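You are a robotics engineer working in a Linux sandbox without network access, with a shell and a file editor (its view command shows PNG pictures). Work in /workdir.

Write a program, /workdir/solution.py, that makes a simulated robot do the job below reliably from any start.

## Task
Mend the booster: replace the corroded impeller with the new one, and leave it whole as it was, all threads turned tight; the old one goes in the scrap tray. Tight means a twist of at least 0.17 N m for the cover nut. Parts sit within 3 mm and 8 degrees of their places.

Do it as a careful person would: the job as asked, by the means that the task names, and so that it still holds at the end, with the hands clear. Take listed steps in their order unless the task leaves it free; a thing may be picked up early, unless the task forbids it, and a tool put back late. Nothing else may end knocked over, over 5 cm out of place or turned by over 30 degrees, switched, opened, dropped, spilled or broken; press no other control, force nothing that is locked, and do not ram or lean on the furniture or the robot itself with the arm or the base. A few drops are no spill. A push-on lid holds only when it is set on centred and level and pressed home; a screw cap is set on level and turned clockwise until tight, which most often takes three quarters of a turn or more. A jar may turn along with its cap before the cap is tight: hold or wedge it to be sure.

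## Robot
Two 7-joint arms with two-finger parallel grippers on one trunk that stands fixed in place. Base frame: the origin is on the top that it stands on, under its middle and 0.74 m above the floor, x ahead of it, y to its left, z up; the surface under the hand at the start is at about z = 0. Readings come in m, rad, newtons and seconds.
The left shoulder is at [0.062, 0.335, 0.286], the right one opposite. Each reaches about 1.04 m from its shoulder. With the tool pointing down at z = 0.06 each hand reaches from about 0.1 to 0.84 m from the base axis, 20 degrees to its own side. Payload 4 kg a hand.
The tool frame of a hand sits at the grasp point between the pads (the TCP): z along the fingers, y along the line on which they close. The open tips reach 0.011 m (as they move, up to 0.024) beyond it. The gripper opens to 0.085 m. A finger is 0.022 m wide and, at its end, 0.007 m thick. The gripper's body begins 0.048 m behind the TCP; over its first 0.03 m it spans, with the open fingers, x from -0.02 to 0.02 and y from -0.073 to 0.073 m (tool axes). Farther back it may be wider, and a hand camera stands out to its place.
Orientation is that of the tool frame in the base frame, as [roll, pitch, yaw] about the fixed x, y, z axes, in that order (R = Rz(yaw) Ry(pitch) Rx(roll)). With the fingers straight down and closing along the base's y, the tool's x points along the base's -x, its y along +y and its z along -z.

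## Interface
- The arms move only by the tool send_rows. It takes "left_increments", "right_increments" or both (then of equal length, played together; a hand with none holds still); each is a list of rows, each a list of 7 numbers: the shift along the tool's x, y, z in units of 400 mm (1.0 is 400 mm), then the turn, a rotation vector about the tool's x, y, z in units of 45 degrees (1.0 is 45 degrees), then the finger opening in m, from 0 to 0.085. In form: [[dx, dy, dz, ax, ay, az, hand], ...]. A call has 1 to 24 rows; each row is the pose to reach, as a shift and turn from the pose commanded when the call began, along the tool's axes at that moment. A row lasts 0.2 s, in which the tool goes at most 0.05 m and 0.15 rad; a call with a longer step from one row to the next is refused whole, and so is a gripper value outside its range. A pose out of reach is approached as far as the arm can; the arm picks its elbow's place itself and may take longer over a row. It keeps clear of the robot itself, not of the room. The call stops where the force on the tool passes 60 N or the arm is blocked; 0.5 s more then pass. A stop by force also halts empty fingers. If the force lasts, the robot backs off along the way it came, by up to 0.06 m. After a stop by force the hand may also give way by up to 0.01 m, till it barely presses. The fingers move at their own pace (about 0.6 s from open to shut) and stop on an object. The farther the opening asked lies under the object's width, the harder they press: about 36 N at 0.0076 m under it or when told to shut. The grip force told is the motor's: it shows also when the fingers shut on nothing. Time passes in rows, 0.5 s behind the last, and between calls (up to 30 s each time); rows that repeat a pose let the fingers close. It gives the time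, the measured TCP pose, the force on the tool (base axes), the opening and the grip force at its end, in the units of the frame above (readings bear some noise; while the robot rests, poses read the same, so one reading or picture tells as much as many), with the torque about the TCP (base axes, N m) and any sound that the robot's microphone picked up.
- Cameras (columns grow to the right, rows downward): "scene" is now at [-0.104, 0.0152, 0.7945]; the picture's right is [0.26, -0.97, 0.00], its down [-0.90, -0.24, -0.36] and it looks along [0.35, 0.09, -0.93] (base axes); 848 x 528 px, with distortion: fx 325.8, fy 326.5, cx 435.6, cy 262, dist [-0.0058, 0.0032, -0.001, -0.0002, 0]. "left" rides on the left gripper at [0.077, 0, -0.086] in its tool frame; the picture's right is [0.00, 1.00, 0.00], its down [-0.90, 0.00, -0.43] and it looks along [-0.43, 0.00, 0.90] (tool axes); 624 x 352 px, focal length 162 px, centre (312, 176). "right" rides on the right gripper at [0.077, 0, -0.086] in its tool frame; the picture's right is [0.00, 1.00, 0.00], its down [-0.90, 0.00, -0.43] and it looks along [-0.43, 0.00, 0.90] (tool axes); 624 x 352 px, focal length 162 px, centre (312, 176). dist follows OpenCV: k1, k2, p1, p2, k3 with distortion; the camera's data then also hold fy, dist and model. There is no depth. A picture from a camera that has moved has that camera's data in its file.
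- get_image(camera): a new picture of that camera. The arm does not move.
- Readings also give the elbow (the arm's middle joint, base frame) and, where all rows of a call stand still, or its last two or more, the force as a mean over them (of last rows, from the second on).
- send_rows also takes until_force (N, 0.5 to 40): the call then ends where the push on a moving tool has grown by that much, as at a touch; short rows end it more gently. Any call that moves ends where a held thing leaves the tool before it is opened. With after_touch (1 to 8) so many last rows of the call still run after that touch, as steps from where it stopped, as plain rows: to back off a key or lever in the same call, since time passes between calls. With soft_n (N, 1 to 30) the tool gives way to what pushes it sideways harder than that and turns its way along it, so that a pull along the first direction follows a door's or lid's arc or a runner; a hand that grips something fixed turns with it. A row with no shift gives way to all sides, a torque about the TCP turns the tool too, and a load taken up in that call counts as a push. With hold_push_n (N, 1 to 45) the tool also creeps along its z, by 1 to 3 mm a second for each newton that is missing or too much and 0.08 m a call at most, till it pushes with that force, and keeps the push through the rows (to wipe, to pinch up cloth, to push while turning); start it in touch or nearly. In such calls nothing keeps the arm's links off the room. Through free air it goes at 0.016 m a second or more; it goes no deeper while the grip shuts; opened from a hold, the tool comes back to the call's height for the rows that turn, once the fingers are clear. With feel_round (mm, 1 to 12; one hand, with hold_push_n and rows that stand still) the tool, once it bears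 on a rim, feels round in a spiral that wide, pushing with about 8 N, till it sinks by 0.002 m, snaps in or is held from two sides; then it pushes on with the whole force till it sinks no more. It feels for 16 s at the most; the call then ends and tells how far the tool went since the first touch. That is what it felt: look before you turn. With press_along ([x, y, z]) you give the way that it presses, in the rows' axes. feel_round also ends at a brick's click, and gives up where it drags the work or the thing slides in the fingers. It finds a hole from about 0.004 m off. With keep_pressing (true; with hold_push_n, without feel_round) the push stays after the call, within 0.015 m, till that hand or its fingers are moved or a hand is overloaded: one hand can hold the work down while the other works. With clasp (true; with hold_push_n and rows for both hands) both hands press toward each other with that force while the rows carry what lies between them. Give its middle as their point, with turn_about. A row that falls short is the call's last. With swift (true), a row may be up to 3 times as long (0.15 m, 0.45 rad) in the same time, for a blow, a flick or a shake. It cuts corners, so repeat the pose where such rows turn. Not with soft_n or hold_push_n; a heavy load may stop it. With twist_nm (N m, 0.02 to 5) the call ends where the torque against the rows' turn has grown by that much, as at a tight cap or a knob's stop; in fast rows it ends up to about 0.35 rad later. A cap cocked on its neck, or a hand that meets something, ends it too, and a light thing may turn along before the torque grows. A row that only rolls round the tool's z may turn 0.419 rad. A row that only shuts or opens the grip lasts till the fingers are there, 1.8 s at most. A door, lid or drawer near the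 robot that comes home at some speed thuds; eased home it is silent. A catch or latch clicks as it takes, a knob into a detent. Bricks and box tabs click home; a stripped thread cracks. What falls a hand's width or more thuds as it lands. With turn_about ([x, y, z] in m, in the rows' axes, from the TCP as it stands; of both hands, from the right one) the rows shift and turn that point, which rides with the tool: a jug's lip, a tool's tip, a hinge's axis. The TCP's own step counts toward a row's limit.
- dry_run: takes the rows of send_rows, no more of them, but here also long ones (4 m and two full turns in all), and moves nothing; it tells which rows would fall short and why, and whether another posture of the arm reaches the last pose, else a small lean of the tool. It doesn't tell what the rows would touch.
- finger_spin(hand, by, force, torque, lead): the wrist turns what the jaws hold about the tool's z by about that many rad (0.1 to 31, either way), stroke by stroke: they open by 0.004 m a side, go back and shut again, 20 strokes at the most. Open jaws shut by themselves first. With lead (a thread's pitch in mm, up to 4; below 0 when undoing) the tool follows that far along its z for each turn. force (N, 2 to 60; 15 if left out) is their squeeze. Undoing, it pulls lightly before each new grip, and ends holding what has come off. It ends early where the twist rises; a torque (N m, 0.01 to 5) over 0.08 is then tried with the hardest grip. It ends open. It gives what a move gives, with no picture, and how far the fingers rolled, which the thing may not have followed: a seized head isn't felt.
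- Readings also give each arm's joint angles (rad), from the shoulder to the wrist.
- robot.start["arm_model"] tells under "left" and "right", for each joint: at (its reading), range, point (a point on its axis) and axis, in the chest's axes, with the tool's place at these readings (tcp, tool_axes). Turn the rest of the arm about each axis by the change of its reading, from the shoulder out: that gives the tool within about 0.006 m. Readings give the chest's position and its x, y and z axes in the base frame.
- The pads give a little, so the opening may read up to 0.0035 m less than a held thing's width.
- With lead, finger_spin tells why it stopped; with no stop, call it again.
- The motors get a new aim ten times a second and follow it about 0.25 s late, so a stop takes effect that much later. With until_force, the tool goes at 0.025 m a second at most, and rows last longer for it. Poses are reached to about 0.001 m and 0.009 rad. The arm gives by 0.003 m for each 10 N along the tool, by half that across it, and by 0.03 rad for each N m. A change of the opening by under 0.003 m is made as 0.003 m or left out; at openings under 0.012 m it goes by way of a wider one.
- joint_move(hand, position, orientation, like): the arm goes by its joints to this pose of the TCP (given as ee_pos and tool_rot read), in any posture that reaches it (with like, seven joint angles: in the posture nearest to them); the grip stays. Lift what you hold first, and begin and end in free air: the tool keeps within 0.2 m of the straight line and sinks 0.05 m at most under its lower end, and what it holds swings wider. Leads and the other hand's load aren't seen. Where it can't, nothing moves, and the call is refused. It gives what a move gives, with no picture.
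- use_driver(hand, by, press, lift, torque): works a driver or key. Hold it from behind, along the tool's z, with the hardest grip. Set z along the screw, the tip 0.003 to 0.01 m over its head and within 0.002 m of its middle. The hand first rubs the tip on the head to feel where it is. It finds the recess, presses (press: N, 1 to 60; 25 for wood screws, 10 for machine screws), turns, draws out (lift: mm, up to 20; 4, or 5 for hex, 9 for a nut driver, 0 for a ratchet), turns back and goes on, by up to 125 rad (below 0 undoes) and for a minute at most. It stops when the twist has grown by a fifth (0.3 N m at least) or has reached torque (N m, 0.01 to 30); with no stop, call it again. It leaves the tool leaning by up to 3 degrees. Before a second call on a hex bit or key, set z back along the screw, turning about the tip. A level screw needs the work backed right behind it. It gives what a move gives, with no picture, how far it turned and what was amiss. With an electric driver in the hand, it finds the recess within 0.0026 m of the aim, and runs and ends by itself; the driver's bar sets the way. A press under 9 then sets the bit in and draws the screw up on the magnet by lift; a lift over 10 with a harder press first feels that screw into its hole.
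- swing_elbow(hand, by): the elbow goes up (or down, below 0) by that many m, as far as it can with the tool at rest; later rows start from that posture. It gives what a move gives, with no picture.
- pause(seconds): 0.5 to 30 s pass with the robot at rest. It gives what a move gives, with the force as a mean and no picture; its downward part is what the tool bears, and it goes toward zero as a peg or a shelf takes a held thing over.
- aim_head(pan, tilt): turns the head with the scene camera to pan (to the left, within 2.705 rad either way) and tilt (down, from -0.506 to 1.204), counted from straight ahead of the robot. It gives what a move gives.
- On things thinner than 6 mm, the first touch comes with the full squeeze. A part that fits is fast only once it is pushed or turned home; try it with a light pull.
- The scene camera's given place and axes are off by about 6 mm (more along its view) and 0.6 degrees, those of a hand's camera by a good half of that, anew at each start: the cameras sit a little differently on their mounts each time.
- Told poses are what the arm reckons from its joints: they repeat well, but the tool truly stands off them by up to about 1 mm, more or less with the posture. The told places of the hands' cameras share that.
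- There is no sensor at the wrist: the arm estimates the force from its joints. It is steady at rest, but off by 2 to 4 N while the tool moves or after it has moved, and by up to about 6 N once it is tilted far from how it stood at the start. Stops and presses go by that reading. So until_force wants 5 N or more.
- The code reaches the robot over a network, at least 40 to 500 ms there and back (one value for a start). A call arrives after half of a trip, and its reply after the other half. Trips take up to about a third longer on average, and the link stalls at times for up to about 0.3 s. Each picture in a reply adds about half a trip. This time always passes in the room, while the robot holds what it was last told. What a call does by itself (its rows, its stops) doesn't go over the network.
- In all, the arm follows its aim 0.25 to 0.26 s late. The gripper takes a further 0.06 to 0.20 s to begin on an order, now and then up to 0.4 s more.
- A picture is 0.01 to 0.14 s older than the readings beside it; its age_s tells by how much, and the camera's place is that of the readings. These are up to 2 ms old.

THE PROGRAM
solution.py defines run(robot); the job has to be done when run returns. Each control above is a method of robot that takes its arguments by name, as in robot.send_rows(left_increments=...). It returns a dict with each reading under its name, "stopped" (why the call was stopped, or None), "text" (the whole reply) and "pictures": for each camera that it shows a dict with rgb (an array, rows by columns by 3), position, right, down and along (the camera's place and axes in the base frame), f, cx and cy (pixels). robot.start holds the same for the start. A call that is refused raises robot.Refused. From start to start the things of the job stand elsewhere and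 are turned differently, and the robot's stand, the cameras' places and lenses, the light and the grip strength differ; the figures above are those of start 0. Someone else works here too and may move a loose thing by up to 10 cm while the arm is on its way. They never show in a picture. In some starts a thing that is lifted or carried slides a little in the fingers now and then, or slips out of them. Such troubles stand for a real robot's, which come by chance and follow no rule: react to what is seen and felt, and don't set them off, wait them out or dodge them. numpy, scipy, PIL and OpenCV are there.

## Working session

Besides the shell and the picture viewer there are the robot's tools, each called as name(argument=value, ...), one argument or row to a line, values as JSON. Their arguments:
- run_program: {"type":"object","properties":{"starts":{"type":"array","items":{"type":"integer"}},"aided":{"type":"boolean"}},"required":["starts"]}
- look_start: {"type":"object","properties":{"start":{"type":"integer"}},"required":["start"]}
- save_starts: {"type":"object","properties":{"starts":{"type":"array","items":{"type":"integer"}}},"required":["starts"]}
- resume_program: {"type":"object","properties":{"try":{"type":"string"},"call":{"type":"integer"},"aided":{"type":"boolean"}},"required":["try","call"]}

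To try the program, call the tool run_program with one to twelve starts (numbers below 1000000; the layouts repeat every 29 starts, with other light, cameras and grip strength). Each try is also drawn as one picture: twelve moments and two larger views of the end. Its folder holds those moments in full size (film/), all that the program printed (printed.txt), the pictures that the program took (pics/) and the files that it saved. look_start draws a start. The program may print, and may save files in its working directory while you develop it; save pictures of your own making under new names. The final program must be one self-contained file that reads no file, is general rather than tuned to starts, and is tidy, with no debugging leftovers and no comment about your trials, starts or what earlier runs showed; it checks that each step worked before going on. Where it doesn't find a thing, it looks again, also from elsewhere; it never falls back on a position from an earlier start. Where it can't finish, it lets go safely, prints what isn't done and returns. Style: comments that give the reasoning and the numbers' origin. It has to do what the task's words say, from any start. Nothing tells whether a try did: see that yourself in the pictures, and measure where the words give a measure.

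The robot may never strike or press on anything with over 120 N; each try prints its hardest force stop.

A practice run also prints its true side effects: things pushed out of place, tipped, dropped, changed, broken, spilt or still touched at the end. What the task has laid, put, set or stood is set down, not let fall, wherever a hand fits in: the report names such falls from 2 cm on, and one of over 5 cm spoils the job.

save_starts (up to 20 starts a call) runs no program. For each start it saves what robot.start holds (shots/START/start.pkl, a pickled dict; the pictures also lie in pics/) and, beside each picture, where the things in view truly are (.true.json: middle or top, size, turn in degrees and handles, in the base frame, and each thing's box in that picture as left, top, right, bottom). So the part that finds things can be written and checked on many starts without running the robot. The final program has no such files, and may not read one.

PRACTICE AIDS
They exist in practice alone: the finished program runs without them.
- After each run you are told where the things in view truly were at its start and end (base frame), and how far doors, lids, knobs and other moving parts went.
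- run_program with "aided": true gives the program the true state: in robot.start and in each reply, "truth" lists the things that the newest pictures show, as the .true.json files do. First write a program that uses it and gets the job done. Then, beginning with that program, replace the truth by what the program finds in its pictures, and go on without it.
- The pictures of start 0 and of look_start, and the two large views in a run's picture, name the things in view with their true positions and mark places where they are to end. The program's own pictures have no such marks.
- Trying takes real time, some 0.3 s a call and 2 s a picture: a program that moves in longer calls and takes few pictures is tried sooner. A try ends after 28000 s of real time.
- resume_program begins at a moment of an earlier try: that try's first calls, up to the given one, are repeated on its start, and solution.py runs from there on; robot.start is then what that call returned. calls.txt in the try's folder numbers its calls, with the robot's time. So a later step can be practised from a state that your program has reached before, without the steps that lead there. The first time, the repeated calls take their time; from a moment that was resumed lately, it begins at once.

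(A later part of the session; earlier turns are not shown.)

```bash
cd /workdir; ls; cat build.sh; wc -l src/*.py; cat src/a_head.py
```

```text
build.sh
core1.py
dev
lib0.py
main.py
mont.py
pics
runs
shots
solution.py
src
src_016
start0
truth_tab.py
v
#!/bin/bash
# build.sh [final | "<inject dict>"]
cd /workdir; cat src/[a-z]_*.py > dev/sol.py
if [ "$1" = final ]; then cp dev/sol.py solution.py; else (cat dev/sol.py; sed "s/__INJECT__/${1:-dict()}/" dev/harness.py) > solution.py; fi
python3 -c "import ast;ast.parse(open('solution.py').read())" && wc -l dev/sol.py
  204 src/a_head.py
  321 src/b_see.py
  306 src/c_arm.py
  744 src/d_job.py
 1575 total
"""Mend the booster pump: nuts off, cover off, impellers swapped, cover on, nuts tight.

The arm nearer the pump does the whole job. It first calibrates its hand camera on the
three nuts and maps the bench. Every loose part is looked at again just before it is
gripped, measured in the hand, checked for sliding before it is fitted, and set down by
touch. Lengths are in m, angles in rad, forces in N, all in the base frame.
"""
from contextlib import suppress
from dataclasses import dataclass, field, replace
from functools import partial
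from itertools import pairwise, product

import cv2
import numpy as np
from scipy import interpolate, ndimage, optimize
from scipy.spatial.transform import Rotation

UP = np.array([0.0, 0.0, 1.0])
TURN = 2 * np.pi

# The pump, as measured in rectified pictures and by touch. Heights are above the bench.
STUD_CIRCLE = 0.054     # radius on which the three studs stand
STUD_TOP = 0.166
COVER_SEAT = 0.150      # underside of the seated cover
NUT_SEAT = 0.158        # top of the cover's plate, underside of a tight nut
IMPELLER_SEAT = 0.1415  # underside of the seated impeller
BORE = 0.0084           # side of the impellers' square bore; the shaft's is 0.008
PITCH = 0.001           # of the studs' thread
THREAD_TURNS = 6.0      # from tight to free
TRAY_FLOOR = 0.004
TRAY_RIM = 0.028

# The hand and the arm.
WIDE = 0.085            # full opening
SHUT = 0.0              # asking for this opening gives the hardest grip
PLAY = 0.014            # open fingers pass a part with half of this to spare on either side
PAD_SPOT = 0.0185       # parts are held this far beyond the TCP, 5 mm short of the tips
WRIST = 0.309           # from the TCP back to the middle of the wrist (arm model)
UPPER_ARM, FOREARM = 0.421, 0.314
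REACH = (0.265, 0.70)   # from shoulder to wrist, set by the range of the elbow
TWIST = 2.3             # heading either side of neutral; joint 7 ends at 3.05
LEANS = (0.0, 0.2, 0.35, 0.5, 0.65, 0.8, 0.9, 1.05)     # any more and the hand meets the bench
HOVER = 0.06            # the last look at a part is taken this far above its grasp
SURVEYED = 0.7          # the bench is mapped and searched this far round the pump
FLOORS = (0.0, 0.03, 0.06, 0.11, 0.15)  # what falls may land on other things, or on the pump
OVERVIEW = 0.34         # TCP height for wide looks; the leaflets are 0.265 high


@dataclass(frozen=True)
class Kind:
    """One sort of part as it lies upright: a disc, with a handle on it for the fingers."""
    colour: str
    radius: float   # of its footprint
    body: float     # radius of the disc
    ledge: float    # height of the disc, which the fingertips have to stay above
    width: float    # of the handle: the hub, the knob, the whole nut
    height: float
    hold: float     # height of the pads' spot; the tips then stay 4 mm or more over the ledge
    period: float   # it looks the same after this turn


NUT = Kind('brass', 0.0125, 0.012, 0.0, 0.0245, 0.018, 0.0125, TURN)
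COVER = Kind('blue', 0.066, 0.045, 0.008, 0.032, 0.031, 0.0245, TURN / 3)
NEW_IMPELLER = Kind('brass', 0.029, 0.0285, 0.007, 0.021, 0.023, 0.017, TURN / 4)
OLD_IMPELLER = replace(NEW_IMPELLER, colour='green')
TRAY = Kind('red', 0.085, 0.06, 0.0, 0.17, TRAY_RIM, 0.0, TURN / 2)


@dataclass(eq=False)
class Part:
    """A loose thing and how it lay when it was last seen."""
    name: str
    kind: Kind
    centre: np.ndarray = None
    yaw: float = 0.0    # of the bore's sides, or of the cover's first ear
    tip: np.ndarray = field(default_factory=lambda: np.zeros(3))    # rotation from upright

    @property
    def base(self):
        return self.rims()[..., 2].min()

    @property
    def axis(self):
        return Rotation.from_rotvec(self.tip).apply(UP)

    def on_axis(self, height):
        return self.centre + self.axis * (height - self.kind.height / 2)

    def standing_on(self, floor):
        return replace(self, centre=self.centre + UP * (floor - self.base))

    def placed(self, points):
        """Where points are that are given from the middle of its underside, were it upright."""
        turn = Rotation.from_rotvec(self.tip).as_matrix()
        return self.centre + (points - UP * self.kind.height / 2) @ turn.T

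    def rims(self):
        """For each of the cylinders that make it up, points round both its ends."""
        kind = self.kind
        # A nut is a head on a collar; it takes the thread only with the collar down.
        radius, step = (0.0065, 0.004) if kind is NUT else (kind.body, kind.ledge)
        solids = [(circle(kind.width / 2), step, kind.height), (circle(radius), 0, step)]
        if kind is COVER:
            solids += [(ear + circle(0.012), 0, step) for ear in circle(STUD_CIRCLE, 3, self.yaw)]
        return self.placed(np.array([cylinder(*solid) for solid in solids]))

    def mouths(self, top):
        """Where its holes come out, on its top or else on its underside."""
        if self.kind is COVER:
            return self.placed(circle(STUD_CIRCLE, 3, self.yaw) + UP * COVER.ledge * top)
        return self.placed(UP[None] * self.kind.height * top)


class Trouble(Exception):
    """A step did not work."""


class Lost(Trouble):
    """Neither arm finds a part where it can take it."""


class Astray(Trouble):
    """A part has fallen, is gone from its place, or cannot be taken as it lies."""

    def __init__(self, part, how):
        super().__init__(f'the {part.name} {how}')
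        self.part = part


# ---------------------------------------------------------------- geometry

def fold(angle, period=TURN):
    """The equivalent angle that is nearest to zero."""
    return (angle + period / 2) % period - period / 2


def toward(angle):
    return np.array([np.cos(angle), np.sin(angle), 0.0])


def at_height(point, z):
    return np.array([point[0], point[1], z])


def apart(a, b):
    """Distance along the bench."""
    return np.hypot(a[..., 0] - b[..., 0], a[..., 1] - b[..., 1])


def circle(radius, count=24, first=0.0):
    angles = first + np.arange(count) * TURN / count
    return radius * np.column_stack([np.cos(angles), np.sin(angles), np.zeros(count)])


def cylinder(rim, bottom, top):
    return np.vstack([rim + UP * bottom, rim + UP * top])


def square(side, yaw):
    """Points on the sides of a square, short of its corners, which blur."""
    edge = [(side / 2, along, 0.0) for along in np.linspace(-0.3, 0.3, 5) * BORE]
    return np.concatenate([Rotation.from_rotvec(UP * (yaw + k * TURN / 4)).apply(edge)
                           for k in range(4)])


def grid(centre, half, step):
    """A level square of points."""
    line = np.arange(-half, half + step / 2, step)
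    x, y = np.meshgrid(line, line, indexing='ij')
    return centre + np.stack([x, y, np.zeros_like(x)], axis=-1)


def ramp(value, low, high):
    return np.clip((value - low) / (high - low), 0, 1)


def peak(scores):
    return np.unravel_index(np.argmax(scores), scores.shape)


@dataclass(frozen=True)
class Pose:
    """A pose of the tool, fingers down.

    The camera stands out toward `heading`, which is not wrapped, as the way that the
    wrist is wound matters. `lean` tips the tool about the closing line, camera up.
    """
    point: np.ndarray
    heading: float
    lean: float = 0.0

    @property
    def axes(self):
        ahead, across = toward(self.heading), toward(self.heading - TURN / 4)
        cos, sin = np.cos(self.lean), np.sin(self.lean)
        return np.column_stack([cos * ahead + sin * UP, across, sin * ahead - cos * UP])

    def moved(self, shift, turn=0.0):
        return Pose(self.point + shift, self.heading + turn, self.lean)

    def at_height(self, z):
        return Pose(at_height(self.point, z), self.heading, self.lean)
```

```bash
cd /workdir; cat src/b_see.py
```

```text
# ---------------------------------------------------------------- seeing

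class View:
    """One picture, with its camera's geometry and the colours that matter."""

    def __init__(self, picture, mount=np.zeros(6), opening=None):
        self.picture = picture
        self.focal = np.array([picture['f'], picture.get('fy', picture['f'])])
        self.middle = np.array([picture['cx'], picture['cy']]) - 0.5
        self.set_mount(mount)

        # Colours are told apart by the logarithms of channel ratios, which shadows leave
        # alone. Typical (red/green, green/blue): bench (0.2, 0.45), brass (0.25, 1.1),
        # pump (-0.55, -0.5), corroded impeller (-0.4, 0.2), tray (1.3, 0).
        rgb = picture['rgb'].astype(np.float32)
        red, green, blue = np.moveaxis(np.log(cv2.GaussianBlur(rgb, (0, 0), 0.6) + 3), 2, 0)
        self.warm, self.yellow = red - green, green - blue
        off_hue = np.maximum(abs(self.warm - 0.2) - 0.1, 0)
        # Where brass glares, red and green are clipped and only blue falls short of white.
        glare = ramp(np.minimum(red, green), np.log(200), np.log(230)) * ramp(self.yellow, 0.1, 0.2)
        self.colours = {
            'blue': ramp(blue - red, 0.25, 0.75) * ramp(-self.yellow, 0.05, 0.2),
            'brass': np.maximum(ramp(self.yellow - 1.5 * off_hue, 0.58, 0.82), glare),
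            'green': ramp(-self.warm, 0.0, 0.15) * ramp(self.yellow, -0.05, 0.05),
            'red': ramp(self.warm - np.maximum(self.yellow, 0), 0.4, 0.7)}
        self.light = np.log(rgb.sum(axis=2) + 12)
        # In these a hole is dark even where it shows the bench, or a grey gleam on its wall.
        self.blue_light = np.log(np.maximum(rgb[..., 2] - 0.4 * rgb[..., 0], 0) + 10)
        self.yellow_light = np.log(np.maximum(rgb[..., 1] - 0.6 * rgb[..., 2], 0) + 5)

        # A hand's fingers fill its picture from row 200 down, but for the gap between
        # them, which is 0.135 m from the camera and ends at the palm in row 265.
        self.open = np.ones(rgb.shape[:2], np.float32)
        if opening is not None:
            self.open[200:] = 0
            gap, column = int(self.focal[0] * opening / 2 / 0.135), int(self.middle[0])
            self.open[200:265, column - gap:column + gap + 1] = 1

    def set_mount(self, mount):
        """Correct the told camera pose by a shift and a turn in the camera's own axes."""
        told = np.column_stack([self.picture[axis] for axis in ('right', 'down', 'along')])
        self.position = self.picture['position'] + told @ mount[:3]
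        self.axes = told @ Rotation.from_rotvec(mount[3:]).as_matrix()

    def project(self, points):
        """Column and row of base-frame points; far outside for those behind the camera."""
        local = (points - self.position) @ self.axes
        ahead = local[..., 2] > 0.02
        x, y = (local[..., k] / np.where(ahead, local[..., 2], 1) for k in (0, 1))
        k1, k2, p1, p2, k3 = self.picture.get('dist', np.zeros(5))
        r2 = np.minimum(x * x + y * y, 4)
        radial = 1 + r2 * (k1 + r2 * (k2 + r2 * k3))
        bent = np.stack([x * radial + 2 * p1 * x * y + p2 * (r2 + 2 * x * x),
                         y * radial + 2 * p2 * x * y + p1 * (r2 + 2 * y * y)], axis=-1)
        return np.where(ahead[..., None], bent * self.focal + self.middle, -99)

    def sample(self, image, points):
        pixels = self.project(points)
        return ndimage.map_coordinates(image, [pixels[..., 1], pixels[..., 0]], order=1)

    def in_line(self, points, centre, radius, heights):
        """Which points' lines of sight cross a level disc round `centre` at these heights."""
        crosses = np.zeros(points.shape[:-1], bool)
        for z in heights:
            share = (z - points[..., 2:]) / (self.position[2] - points[..., 2:])
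            crosses |= apart(points + share * (self.position - points), centre) < radius
        return crosses

    def bare_bench(self, near):
        """Mask of the pixels that show bare wood, like that round the point `near`."""
        ring = np.concatenate([at_height(near, 0) + circle(r, 60) for r in (0.12, 0.16, 0.2)])
        warm, yellow = self.sample(self.warm, ring), self.sample(self.yellow, ring)
        woody = (abs(warm - 0.25) < 0.25) & (abs(yellow - 0.45) < 0.25)
        wood = (np.median(warm[woody]), np.median(yellow[woody])) if woody.any() else (0.2, 0.45)
        # Black things take on the room's warm light, so small dark patches are left out too.
        around = cv2.morphologyEx(self.light, cv2.MORPH_CLOSE, np.ones((21, 21), np.uint8))
        mask = ((abs(self.warm - wood[0]) < 0.13) & (abs(self.yellow - wood[1]) < 0.17)
                & (self.light > around - 0.4) & (self.light > np.log(70)))
        mask = cv2.medianBlur(mask.astype(np.uint8), 3)
        return cv2.erode(mask, np.ones((3, 3), np.uint8)) * self.open


def ring_mean(image, step, outer, inner=0.0):
    """Mean over a disc or a ring round each cell of a level grid."""
    cells = grid(np.zeros(3), step * np.ceil(outer / step), step)
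    distance = apart(cells, np.zeros(3))
    kernel = ((distance >= inner) & (distance <= outer)).astype(np.float32)
    return cv2.filter2D(image.astype(np.float32), -1, kernel / kernel.sum(),
                        borderType=cv2.BORDER_CONSTANT)


def climb(score, start, steps, effort=400):
    """The nearby maximum of a score, and its value."""
    simplex = np.vstack([np.zeros(len(steps)), np.eye(len(steps))])
    best = optimize.minimize(
        lambda move: -score(start + move * steps), simplex[0], method='Nelder-Mead',
        options=dict(initial_simplex=simplex, xatol=0.02, maxfev=effort))
    return start + best.x * steps, -best.fun


def rim_contrast(view, image, centres, inside, outside):
    """How much darker it is just inside a rim; the root favours rims dark all round."""
    centres = centres[..., None, :]
    drop = view.sample(image, centres + outside) - view.sample(image, centres + inside)
    return np.sqrt(np.maximum(drop, 0) + 0.01).mean(axis=-1) ** 2


def fit_hole(view, image, near, reach, radius):
    """Centre and contrast of a round hole in the level plane through `near`."""
    def contrast(centres, gap):
        return rim_contrast(view, image, centres, circle(radius - gap), circle(radius + gap))

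    # The edge is blurred over about 3 mm: a wide gap finds it, a narrow one places it.
    cells = grid(near, reach, 0.0005)
    rough = contrast(cells, 0.0016)
    xy, _ = climb(lambda xy: contrast(at_height(xy, near[2]), 0.0008),
                  cells[peak(rough)][:2], np.full(2, 0.0004))
    return at_height(xy, near[2]), rough.max()


def fit_nut(view, near, reach):
    """Middle of a nut's top, no yaw, and how plainly its hole (radius 0.0033) shows."""
    top, contrast = fit_hole(view, view.yellow_light, near, reach, 0.0033)
    return top, 0.0, contrast


def fit_impeller(view, near, reach):
    """Middle and yaw of the square bore in a hub's top, and how plainly it shows."""
    cells, yaws = grid(near, reach, 0.0006), np.radians(np.arange(0, 90, 10))
    rough = np.array([rim_contrast(view, view.yellow_light, cells, square(BORE - 0.003, yaw),
                                   square(BORE + 0.003, yaw)) for yaw in yaws])
    centre, bright = cells[peak(rough)[1:]], np.exp(view.yellow_light)
    for _ in range(2):
        patch = grid(centre, 0.008, 0.0002)
        light, radius = view.sample(bright, patch), apart(patch, centre)
        bore, hub = (np.median(light[abs(radius - r) < 0.001]) for r in (0.001, 0.008))
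        # The blurred edge lies half way between the two; the corners are 0.0059 out.
        dark = ramp((hub - light) / max(hub - bore, 1), 0.4, 0.6) * (radius < 0.0068) + 1e-9
        centre = np.average(patch, axis=(0, 1), weights=np.dstack([dark] * 3))
    # The corners lead the fourth angular moment, which gives the yaw to about 1 degree.
    bearing = np.arctan2(patch[..., 1] - centre[1], patch[..., 0] - centre[0])
    return centre, np.angle(-np.sum(dark * radius ** 2 * np.exp(4j * bearing))) / 4, rough.max()


def fit_cover(view, near, reach):
    """Middle of the cover's top and its yaw, by its three holes, and how plainly they show."""
    knob = COVER.height - COVER.ledge
    cells, yaws = grid(near - UP * knob, reach, 0.001), np.radians(np.arange(0, 120, 1.5))
    wide = grid(near - UP * knob, reach + STUD_CIRCLE + 0.002, 0.001)
    holes = rim_contrast(view, view.blue_light, wide, circle(0.0021, 12), circle(0.0051, 12))
    rough = []
    for yaw in yaws:
        spots = (cells[..., None, :] + circle(STUD_CIRCLE, 3, yaw) - wide[0, 0]) / 0.001
        found = ndimage.map_coordinates(holes, [spots[..., 0], spots[..., 1]], order=1)
        rough.append(np.log(found + 0.01).sum(axis=-1))
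    best = peak(np.array(rough))
    ears = circle(STUD_CIRCLE, 3, yaws[best[0]])
    fits = [fit_hole(view, view.blue_light, cells[best[1:]] + ear, 0.002, 0.0036) for ear in ears]
    found = np.array([centre for centre, _ in fits])
    centre = found.mean(axis=0)
    yaw = yaws[best[0]] + np.cross(ears, found - centre)[:, 2].mean() / STUD_CIRCLE ** 2
    # Holes that are not where a level cover has them mean that it is tilted.
    misfit = apart(found, centre + circle(STUD_CIRCLE, 3, yaw)).max()
    contrast = min(contrast for _, contrast in fits) if misfit < 0.0012 else 0.0
    return centre + UP * knob, yaw, contrast


FITS = {NUT: fit_nut, COVER: fit_cover, NEW_IMPELLER: fit_impeller, OLD_IMPELLER: fit_impeller}


def measure(view, part, reach):
    """The part as this close view shows it, or None unless it is plainly there, upright."""
    rise = UP * part.kind.height / 2
    top, yaw, contrast = FITS[part.kind](view, part.centre + rise, reach)
    seen = Part(part.name, part.kind, top - rise, part.yaw + fold(yaw - part.yaw, part.kind.period))
    # Holes give a contrast of 0.5 to 2. So may shadows, but they lack this colour round them.
    colour = view.sample(view.colours[part.kind.colour], seen.mouths(True)[:, None] + circle(0.008))
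    return seen if contrast > 0.3 and colour.mean() > 0.5 else None


class Outline:
    """The pixels round a fallen part in one view, against which a guess of its lie is tried."""

    SIZE = 160

    def __init__(self, view, part, hidden):
        self.view, kind = view, part.kind
        scale = self.SIZE / (2.6 * kind.radius + 0.04)
        self.zoom = scale * np.linalg.norm(part.centre - view.position) / view.focal[0]
        self.corner = view.project(part.centre) - self.SIZE / 2 / self.zoom
        rows, columns = np.indices((self.SIZE, self.SIZE)) / self.zoom
        pixels = [rows + self.corner[1], columns + self.corner[0]]
        colour, blue, light, known = (
            ndimage.map_coordinates(image, pixels, order=1)
            for image in (view.colours[kind.colour], view.colours['blue'],
                          view.blue_light if kind is COVER else view.light, view.open))
        colour = ndimage.grey_closing(colour, int(0.005 * scale))   # over gleams and shadows
        if part.base > 0.1 and kind is not COVER:
            # On the pump brass mirrors the blue and loses its own colour, but it is never blue.
            colour = np.maximum(colour, 0.5 * (1 - blue))
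        for solids, hollows in hidden:
            known[self.draw(solids) & ~self.draw(hollows)] = 0
        # Both are scaled so that a plain view of the whole part scores about 1 and 0.25.
        self.weights = (colour - 0.4) * known / (0.6 * np.pi * (kind.body * scale) ** 2)
        # A hole is darker than nearly all of a ring round it; a stripe between gleams is not.
        ring = [ndimage.shift(light, spot[:2] * scale, order=0) for spot in circle(0.006, 16)]
        pits = ramp((np.sort(ring, axis=0)[2] - light) * colour, 0.1, 0.7)
        self.holes = 0.35 * ndimage.gaussian_filter(pits, 0.0015 * scale) - 0.05

    def pixels(self, points):
        return (self.view.project(points) - self.corner) * self.zoom

    def draw(self, rims):
        mask = np.zeros((self.SIZE, self.SIZE), np.uint8)
        for rim in rims:
            hull = cv2.convexHull((self.pixels(rim) * 16).astype(np.int32))
            cv2.fillConvexPoly(mask, hull, 1, shift=4)
        return mask.view(bool)

    def match(self, part, rims):
        """Outlines alone hardly tell how a nut is tipped; the places of the holes do."""
        sight = self.view.position - part.centre
        facing = part.axis @ sight / np.linalg.norm(sight)
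        mouths = self.pixels(part.mouths(facing > 0))
        holes = ndimage.map_coordinates(self.holes, mouths.T[::-1], order=1).mean()
        return self.weights[self.draw(rims)].sum() + abs(facing) * holes


def fit_lie(views, part, hidden):
    """The part placed and tipped so that it matches these views best, and how well it does.

    `hidden` lists what else has the part's colour, as solids and the hollows in them.
    """
    outlines = [Outline(view, part, hidden) for view in views]

    def placed(fit):
        guess = replace(part, centre=fit[:3], tip=at_height(fit[3:5], 0), yaw=fit[5])
        return guess.standing_on(abs(fit[2]))

    def score(fit):
        guess = placed(fit)
        rims = guess.rims()
        # Where the views leave it open, it is likelier upright, and likelier on the bench.
        return (np.mean([outline.match(guess, rims) for outline in outlines])
                + 0.01 * guess.axis[2] - 10 * min(abs(fit[2]), 0.004))

    tips = [np.zeros(3), *circle(0.8, 5), *circle(1.6, 6), *circle(2.4, 5), np.pi * toward(0)]
    yaws = np.arange(4) * TURN / 12 if part.kind is COVER else [0.0]
    fits = [(np.array([*part.centre[:2], part.base, *tip[:2], yaw]), 0)
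            for tip in tips for yaw in yaws]
    for keep, effort in ((len(fits), 60), (8, 200), (3, 400)):
        fits = [climb(score, fit, np.array([0.005, 0.005, 0.005, 0.25, 0.25, 0.25]), effort)
                for fit, _ in fits[:keep]]
        fits.sort(key=lambda entry: -entry[1])
    return placed(fits[0][0]), fits[0][1]


def patch_scores(view, kind, cells, visible):
    """For each cell, how like a lone patch of this kind's colour and size it looks (0 to 1)."""
    colour = view.sample(view.colours[kind.colour], cells) * visible
    step, means = apart(cells[0, 0], cells[0, 1]), []
    for ring in ((kind.body,), (1.2 * kind.radius + 0.016, 1.2 * kind.radius + 0.006)):
        seen = ring_mean(visible, step, *ring)
        means.append(ring_mean(colour, step, *ring) / np.maximum(seen, 0.7))
    return np.clip(means[0] - 1.5 * means[1], 0, 1)


def best_spot(cells, scores, misses=()):
    """The cell on which two views agree best, or None. Things at other heights shift."""
    agreed = np.sort(scores, axis=0)[-2:]
    # Of equal spots, the one that more views show is the likelier.
    agreed = agreed[0] * (0.8 + 0.2 * np.mean(scores, axis=0))
    for miss in misses:
        agreed[(apart(cells, miss) < 0.025) & (abs(cells[..., 2] - miss[2]) < 0.045)] = 0
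    return cells[peak(agreed)] if agreed.max() > 0.3 else None


def spot_pump(view, near, half):
    """Score, axis and first stud's bearing of the best blue disc with three brass nuts.

    The pump scores about 0.85; its pictures on the leaflet stay under 0.45.
    """
    step, yaws = 0.004, np.radians(np.arange(0, 120, 8))
    cells = grid(at_height(near, NUT_SEAT + 0.014), half, step)
    cover = ramp(ring_mean(view.sample(view.colours['blue'], cells), step, 0.038), 0.5, 0.9)
    brass = view.sample(view.colours['brass'], cells)
    nuts = np.sqrt(np.clip(ring_mean(brass, step, 0.011) - ring_mean(brass, step, 0.028, 0.02),
                           0, 1))
    scores = np.array([cover * np.mean([ndimage.shift(nuts, -stud[:2] / step, order=0)
                                        for stud in circle(STUD_CIRCLE, 3, yaw)], axis=0)
                       for yaw in yaws])
    best = peak(scores)
    return scores[best], at_height(cells[best[1:]], 0), yaws[best[0]]


def calibrate(views, axis, yaw):
    """The pump's axis and yaw and the camera's mount, from views of the nuts all round.

    An error of the mount turns with the hand and the pump does not, which parts the two;
    the studs' known circle gives the camera's height. Also returns the median misfit in px.
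    """
    def tops(fit):
        for view in views:
            view.set_mount(fit[3:])
        return at_height(fit, NUT_SEAT + NUT.height) + circle(STUD_CIRCLE, 3, fit[2])

    def misfits(fit, seen):
        points = tops(fit)
        pixels = np.array([view.project(points) for view in views])
        # Holes are found to about 0.4 px; the mount is off by about 4 mm and 0.006 rad.
        return np.concatenate([(pixels - seen).ravel() / 0.4, fit[3:6] / 0.004, fit[6:] / 0.006])

    fit = np.concatenate([axis[:2], [yaw], np.zeros(6)])
    for reach in (0.014, 0.003):
        points = tops(fit)
        seen = np.array([[view.project(fit_nut(view, point, reach)[0]) for point in points]
                         for view in views])
        fit = optimize.least_squares(misfits, fit, args=(seen,), loss='soft_l1', x_scale=0.001).x
    return at_height(fit, 0), fit[2], fit[3:], 0.4 * np.median(abs(misfits(fit, seen)[:-6]))
```

```bash
cd /workdir; cat src/c_arm.py
```

```text
# ---------------------------------------------------------------- moving

@dataclass(frozen=True)
class Hold:
    """How a part sits in the hand."""
    part: Part
    offset: np.ndarray  # of its centre from the TCP, in tool axes
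    yaw: float          # its yaw less the tool's heading
    lean: float         # the tool's lean at which it is upright

    def carried(self, pose):
        """The part as it should be with the tool at this pose."""
        return replace(self.part, centre=pose.point + pose.axes @ self.offset,
                       yaw=pose.heading + self.yaw, tip=pose.axes[:, 1] * (pose.lean - self.lean))

    def pose_for(self, centre, heading, lean=0.0):
        pose = Pose(centre, heading, lean)
        return pose.moved(-pose.axes @ self.offset)

    def resting(self, lean):
        """Height of its centre when it rests on something, with the tool at this lean."""
        part = self.carried(Pose(UP, 0.0, lean))
        return part.centre[2] - part.base


class Arm:
    """One arm: its readings, its camera and its plain moves."""

    def __init__(self, robot, side):
        self.robot, self.side = robot, side
        self.sign = 1 if side == 'left' else -1
        self.shoulder = np.add(robot.start['arm_model'][side]['point'][1],
                               robot.start['chest position'])
        self.mount = np.zeros(6)
        self.hold = None
        self.bad_grasps = []
        self.read(robot.start)
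        self.opening = min(self.width, WIDE)

    def read(self, reply):
        point = np.array(reply[self.side + '_ee_pos'])
        self.axes = Rotation.from_euler('xyz', reply[self.side + '_tool_rot']).as_matrix()
        # Joint 7 tells which way the wrist is wound: it is near zero at the neutral heading.
        wound = self.neutral(point) - self.sign * reply[self.side + '_joint angles'][6]
        heading = wound + fold(np.arctan2(self.axes[0, 1], -self.axes[1, 1]) - wound)
        self.pose = Pose(point, heading, np.arctan2(self.axes[2, 0], -self.axes[2, 2]))
        self.width = reply[self.side + '_grip_width']
        self.force = np.array(reply[self.side + '_contact_force'])
        self.twist = reply[self.side + '_wrist_torque'][2]

    @property
    def empty(self):
        """Whether the fingers have shut further than any part lets them."""
        return self.width < 0.012

    def neutral(self, point):
        """The heading straight away from the shoulder, which leaves the wrist unwound."""
        return np.arctan2(point[1] - self.shoulder[1], point[0] - self.shoulder[0])

    def unwound(self, heading, point, period=TURN):
        """The equivalent heading that is nearest to neutral at this point."""
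        return self.neutral(point) + fold(heading - self.neutral(point), period)

    def winding(self, pose):
        return pose.heading - self.neutral(pose.point)

    def stretch(self, pose):
        return np.linalg.norm(pose.point - WRIST * pose.axes[:, 2] - self.shoulder)

    def reaches(self, pose, spare=0.0):
        """Whether the arm can take this pose with its elbow up.

        Where the wrist would have to bend backward, or a joint of it nears its end, the
        arm swings its elbow down toward the bench instead.
        """
        axes = pose.axes
        wrist = pose.point - WRIST * axes[:, 2]
        stretch, bearing = np.linalg.norm(wrist - self.shoulder), self.neutral(wrist)
        if not REACH[0] + spare < stretch < REACH[1] - spare:
            return False
        slope = np.arcsin((wrist - self.shoulder)[2] / stretch) - np.arccos(
            (FOREARM ** 2 + stretch ** 2 - UPPER_ARM ** 2) / (2 * FOREARM * stretch))
        forearm = np.cos(slope) * toward(bearing) + np.sin(slope) * UP
        hinge = np.cross(axes[:, 2], forearm)
        swivel = np.arccos(hinge @ toward(bearing - TURN / 4) / (np.linalg.norm(hinge) + 1e-9))
        bend = np.arccos(axes[:, 2] @ forearm)
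        winding = self.winding(pose)
        roll = winding + fold(np.arctan2(-hinge @ axes[:, 0], hinge @ axes[:, 1]) - winding)
        return swivel < 1.35 and bend < 2.0 and abs(roll) < 2.9

    def raised(self, pose, z):
        """The pose at this height, drawn in if the arm is too short for it there."""
        pose = pose.at_height(z)
        while self.stretch(pose) >= REACH[1]:
            pose = pose.moved(-0.01 * toward(self.neutral(pose.point)))
        return pose

    def way_up(self, pose, z):
        """The two corners on the way from a pose to this height, where the tool ends upright.

        It keeps its lean, which may be what keeps it clear, as far up as the wrist allows.
        """
        turn = pose
        for height in np.linspace(pose.point[2], z, 20):
            if not self.reaches(self.raised(pose, height)):
                break
            turn = self.raised(pose, height)
        return [turn, self.raised(replace(pose, lean=0.0), z)]

    def look(self):
        """A picture, taken at rest, as the arm may creep by 1 mm after a move."""
        self.read(self.robot.pause(seconds=0.5))
        picture = self.robot.get_image(camera=self.side)['pictures'][self.side]
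        return View(picture, self.mount, self.width)

    def row(self, shift=(0, 0, 0), turn=(0, 0, 0)):
        return [*np.divide(shift, 0.4), *np.divide(turn, TURN / 8), self.opening]

    def rows_to(self, poses):
        return [self.row(self.axes.T @ (pose.point - self.pose.point),
                         Rotation.from_matrix(self.axes.T @ pose.axes).as_rotvec())
                for pose in poses]

    def send(self, rows, **stops):
        """Play rows. Returns whether a stop ended them early."""
        reply = self.robot.send_rows(**{self.side + '_increments': rows}, **stops)
        self.read(reply)
        if self.hold and self.empty:
            part, last, self.hold = self.hold.part, self.hold.carried(self.pose), None
            part.centre, part.yaw = at_height(last.centre, part.kind.height / 2), last.yaw
            raise Astray(part, 'slipped out of the hand')
        if 'out of reach' in reply['text']:
            raise Trouble('a pose was out of reach')
        return bool(reply['stopped'])

    def follow(self, poses):
        """Go through free air. Calls stay under half a turn, where a rotation vector flips."""
        for first in range(0, len(poses), 21):
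            if self.send(self.rows_to(poses[first:first + 21])):
                raise Trouble('the arm was stopped on its way')

    def can_follow(self, poses):
        """Ask the robot, which also knows its joint limits and its own body."""
        keys = poses[::-int(np.ceil(len(poses) / 20))][::-1]
        return 'fall short' not in self.robot.dry_run(
            **{self.side + '_increments': self.rows_to(keys)})['text']

    def through(self, *corners):
        return [pose for ends in pairwise(corners) for pose in self.line(*ends)]

    def line(self, start, goal):
        """Poses from start to goal: straight, but for a bend to keep 0.3 m off the shoulder."""
        ends = [[*pose.point, self.winding(pose), pose.lean] for pose in (start, goal)]
        way = np.linspace(*ends, 100)
        out = apart(way, self.shoulder)
        bend = np.maximum(min(0.3, out[0], out[-1]) / out - 1, 0)
        way[:, :2] += bend[:, None] * (way[:, :2] - self.shoulder[:2])
        way[:, 3] += self.neutral(way.T)
        # A row may go 0.05 m and 0.15 rad; parts are carried at half that speed.
        steps = np.diff(way, axis=0, prepend=way[:1])
        rows = np.cumsum(1e-6 + np.maximum(
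            np.linalg.norm(steps[:, :3], axis=1) / (0.025 if self.hold else 0.045),
            np.linalg.norm(steps[:, 3:], axis=1) / 0.135))
        marks = np.linspace(0, rows[-1], int(np.ceil(rows[-1])) + 1)[1:]
        return [Pose(row[:3], *row[3:]) for row in interpolate.interp1d(rows, way, axis=0)(marks)]

    def park(self):
        """Go high and out on the arm's own side, elbow up and all joints far from their ends."""
        point = self.shoulder + (0.33, self.sign * 0.1, 0.14)
        goal = Pose(point, self.neutral(point))
        with suppress(Trouble):     # a joint at its end is what the next move cures
            self.follow(self.through(self.pose, *self.way_up(self.pose, point[2]), goal))
        # A move by the joints may swing 0.2 m wide and sink 0.05 m, so it has to start high.
        if self.pose.point[2] > OVERVIEW - 0.01:
            with suppress(self.robot.Refused):
                self.read(self.robot.joint_move(
                    hand=self.side, position=point.tolist(), like=[-0.3, 0.2, 0, 1.5, 0, 1.4, 0],
                    orientation=Rotation.from_matrix(goal.axes).as_euler('xyz').tolist()))

    def settle(self, pose):
        """Go to a pose close by. A move ends up to 1 mm off, so try for half of that."""
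        for _ in range(3):
            self.follow(self.line(self.pose, pose))
            if apart(self.pose.point, pose.point) < 0.0005:
                return

    def shift_up(self, rise, step=0.02, **stops):
        """Go straight up or down from the pose last commanded, which holds in contact too."""
        count = min(24, int(np.ceil(abs(rise) / step)))
        shifts = np.linspace(0, rise, count + 1)[1:]
        return self.send([self.row(self.axes[2] * shift) for shift in shifts], **stops)

    def touch_down(self, lowest, force=7):
        """Sink till the hand meets something, to `lowest` at most. Returns whether it did."""
        return self.shift_up(lowest - self.pose.point[2], 0.004, until_force=force)

    def set_fingers(self, opening):
        self.opening = min(opening, WIDE)
        self.send([self.row()])

    def roll(self, angle, opening, pitch=0.0, **stops):
        """Set the fingers, then roll clockwise as seen from above, along a thread if given."""
        self.opening = opening
        angles = np.linspace(0, angle, int(np.ceil(abs(angle) / 0.41)) + 1)
        return self.send([self.row(UP * pitch * a / TURN, UP * a) for a in angles], **stops)


FINGERS = 8     # so many of the hand's balls, which come first, are its fingertips


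def hand_shape(opening):
    """Balls (x, y, z, radius in tool axes) that wrap the hand."""
    half = opening / 2
    balls = [(x, side * (half + 0.004), z, 0.006)
             for x in (-0.006, 0.006) for side in (-1, 1) for z in (0.018, 0.0)]
    for side in (-1, 1):
        balls += [(0, side * (half + 0.014), -0.035, 0.018),    # finger links
                  (0, side * (0.04 + half / 3), -0.07, 0.02),   # knuckles
                  (0.062, side * 0.03, -0.155, 0.024)]          # housing on the wrist
    balls += [(0.08, 0, -0.097, 0.024), (-0.04, 0, -0.1, 0.022)]    # camera, box opposite
    balls += [(0, 0, -0.07, 0.025), (0, 0, -WRIST, 0.055)]
    balls += [(0, 0, -z, 0.04) for z in np.arange(0.115, 0.28, 0.025)]
    return np.array(balls)


class Bench:
    """What stands in the hand's way: the pump, the robot, the loose parts and all else."""

    CELL = 0.01
    LAYERS = 30     # nothing on the bench is higher than the leaflets

    def __init__(self, axis, pipes, shoulders, parts):
        self.axis, self.parts = axis, parts
        self.cells = grid(axis, SURVEYED, self.CELL)
        self.empty = np.zeros((*self.cells.shape[:2], self.LAYERS), bool)
        self.loose = np.zeros(self.cells.shape[:2], bool)
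        ahead, across = toward(pipes), toward(pipes + TURN / 4)
        # Upright cylinders (centre, radius, top), measured in side views.
        self.pump = [(axis, 0.053, COVER_SEAT)]
        for stud in axis + circle(STUD_CIRCLE, 3, pipes + TURN / 2):
            self.pump += [(stud, 0.012, COVER_SEAT), (stud, 0.003, STUD_TOP)]
        for side in (-1, 1):
            self.pump += [(axis + 0.065 * ahead + side * 0.025 * across, 0.02, 0.15),   # pipes
                          (axis - 0.062 * ahead + side * 0.017 * across, 0.023, 0.11)]  # box
        # The arms' feet; the head post's foot, the plate on it and its pole, which leans back.
        self.body = [(shoulder, 0.05, 0.35) for shoulder in shoulders]
        self.body += [(np.zeros(3), 0.05, 0.07)]
        self.body += [(x * toward(0), 0.032, 0.105) for x in np.arange(-0.11, 0.06, 0.04)]
        self.body += [(-0.16 * z * toward(0), 0.03, z + 0.15) for z in np.arange(0.05, 0.7, 0.15)]

    def carve(self, views, loose=()):
        """Map the rest: space through which some view sees bare wood is empty.

        Loose parts in these views are left out of the map, as they are followed one by one.
        """
        voxels = self.cells[:, :, None] + (np.arange(self.LAYERS)[:, None] + 0.5) * self.CELL * UP
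        for view in views:
            self.empty |= view.sample(view.bare_bench(self.axis), voxels) > 0.9
        for part in loose:
            self.loose |= apart(self.cells, part.centre) < part.kind.radius + 0.02
        # Things stand on the bench, so a column ends at its first empty voxel.
        heights = ndimage.grey_closing(np.cumprod(~self.empty, axis=2).sum(axis=2), 3) * self.CELL
        heights[self.loose & (heights < 0.15)] = 0
        self.floor_gap = ndimage.distance_transform_edt(heights == 0) * self.CELL
        # The cylinders fit the pump and the robot more closely than their outlines do.
        heights[apart(self.cells, self.axis) < 0.115] = 0
        for centre, radius, _ in self.body:
            heights[apart(self.cells, centre) < radius + 0.03] = 0
        # A leaflet's top corners hang free, 7 cm from its struts, but above its own foot.
        levels = (np.arange(self.LAYERS) + 0.5) * self.CELL
        solid = ndimage.binary_dilation(levels < heights[..., None], np.ones((3, 3, 3)), 7,
                                        mask=~self.empty & (heights[..., None] > 0))
        under = np.cumsum(solid[..., ::-1], axis=2)[..., ::-1] > 0
        free = np.pad(~under, ((0, 0), (0, 0), (0, 10)), constant_values=True)
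        self.gap = (ndimage.distance_transform_edt(free) - 0.5) * self.CELL

    def known(self, but=()):
        return [part for part in self.parts if part not in but and part.centre is not None]

    def room_round(self, but):
        """For each cell, the distance along the bench to whatever is nearest."""
        return np.min([self.floor_gap - self.CELL / 2]
                      + [apart(self.cells, part.centre) - part.kind.radius
                         for part in self.known(but)], axis=0)

    def clearance(self, poses, opening, hold=None, but=(), pump=True):
        """For each pose, the gaps from the balls of the hand and its load to anything else."""
        balls = hand_shape(opening)
        hand = slice(FINGERS, len(balls))
        if hold:
            but, level = (*but, hold.part), Pose(np.zeros(3), 0.0)
            load = hold.carried(level).rims()[:, ::2].reshape(-1, 3) @ level.axes
            balls = np.vstack([balls, np.column_stack([load, np.zeros(len(load))])])
        points = np.array([pose.point + balls[:, :3] @ pose.axes.T for pose in poses])
        index = (points - self.cells[0, 0] - UP * self.CELL / 2) / self.CELL
        gaps = ndimage.map_coordinates(self.gap, np.moveaxis(index, 2, 0), order=1, mode='nearest')
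        gaps[:, hand] = np.minimum(gaps[:, hand], points[:, hand, 2])
        loose = [(rim.mean(axis=0), apart(rim, rim.mean(axis=0)).max(), rim[:, 2].max())
                 for part in self.known(but) for rim in part.rims()]
        for centre, radius, top in self.body + loose + (self.pump if pump else []):
            out, over = apart(points, centre) - radius, points[..., 2] - top
            outside = np.hypot(np.maximum(out, 0), np.maximum(over, 0))
            gaps = np.minimum(gaps, outside + np.minimum(np.maximum(out, over), 0))
        return gaps - balls[:, 3]
```

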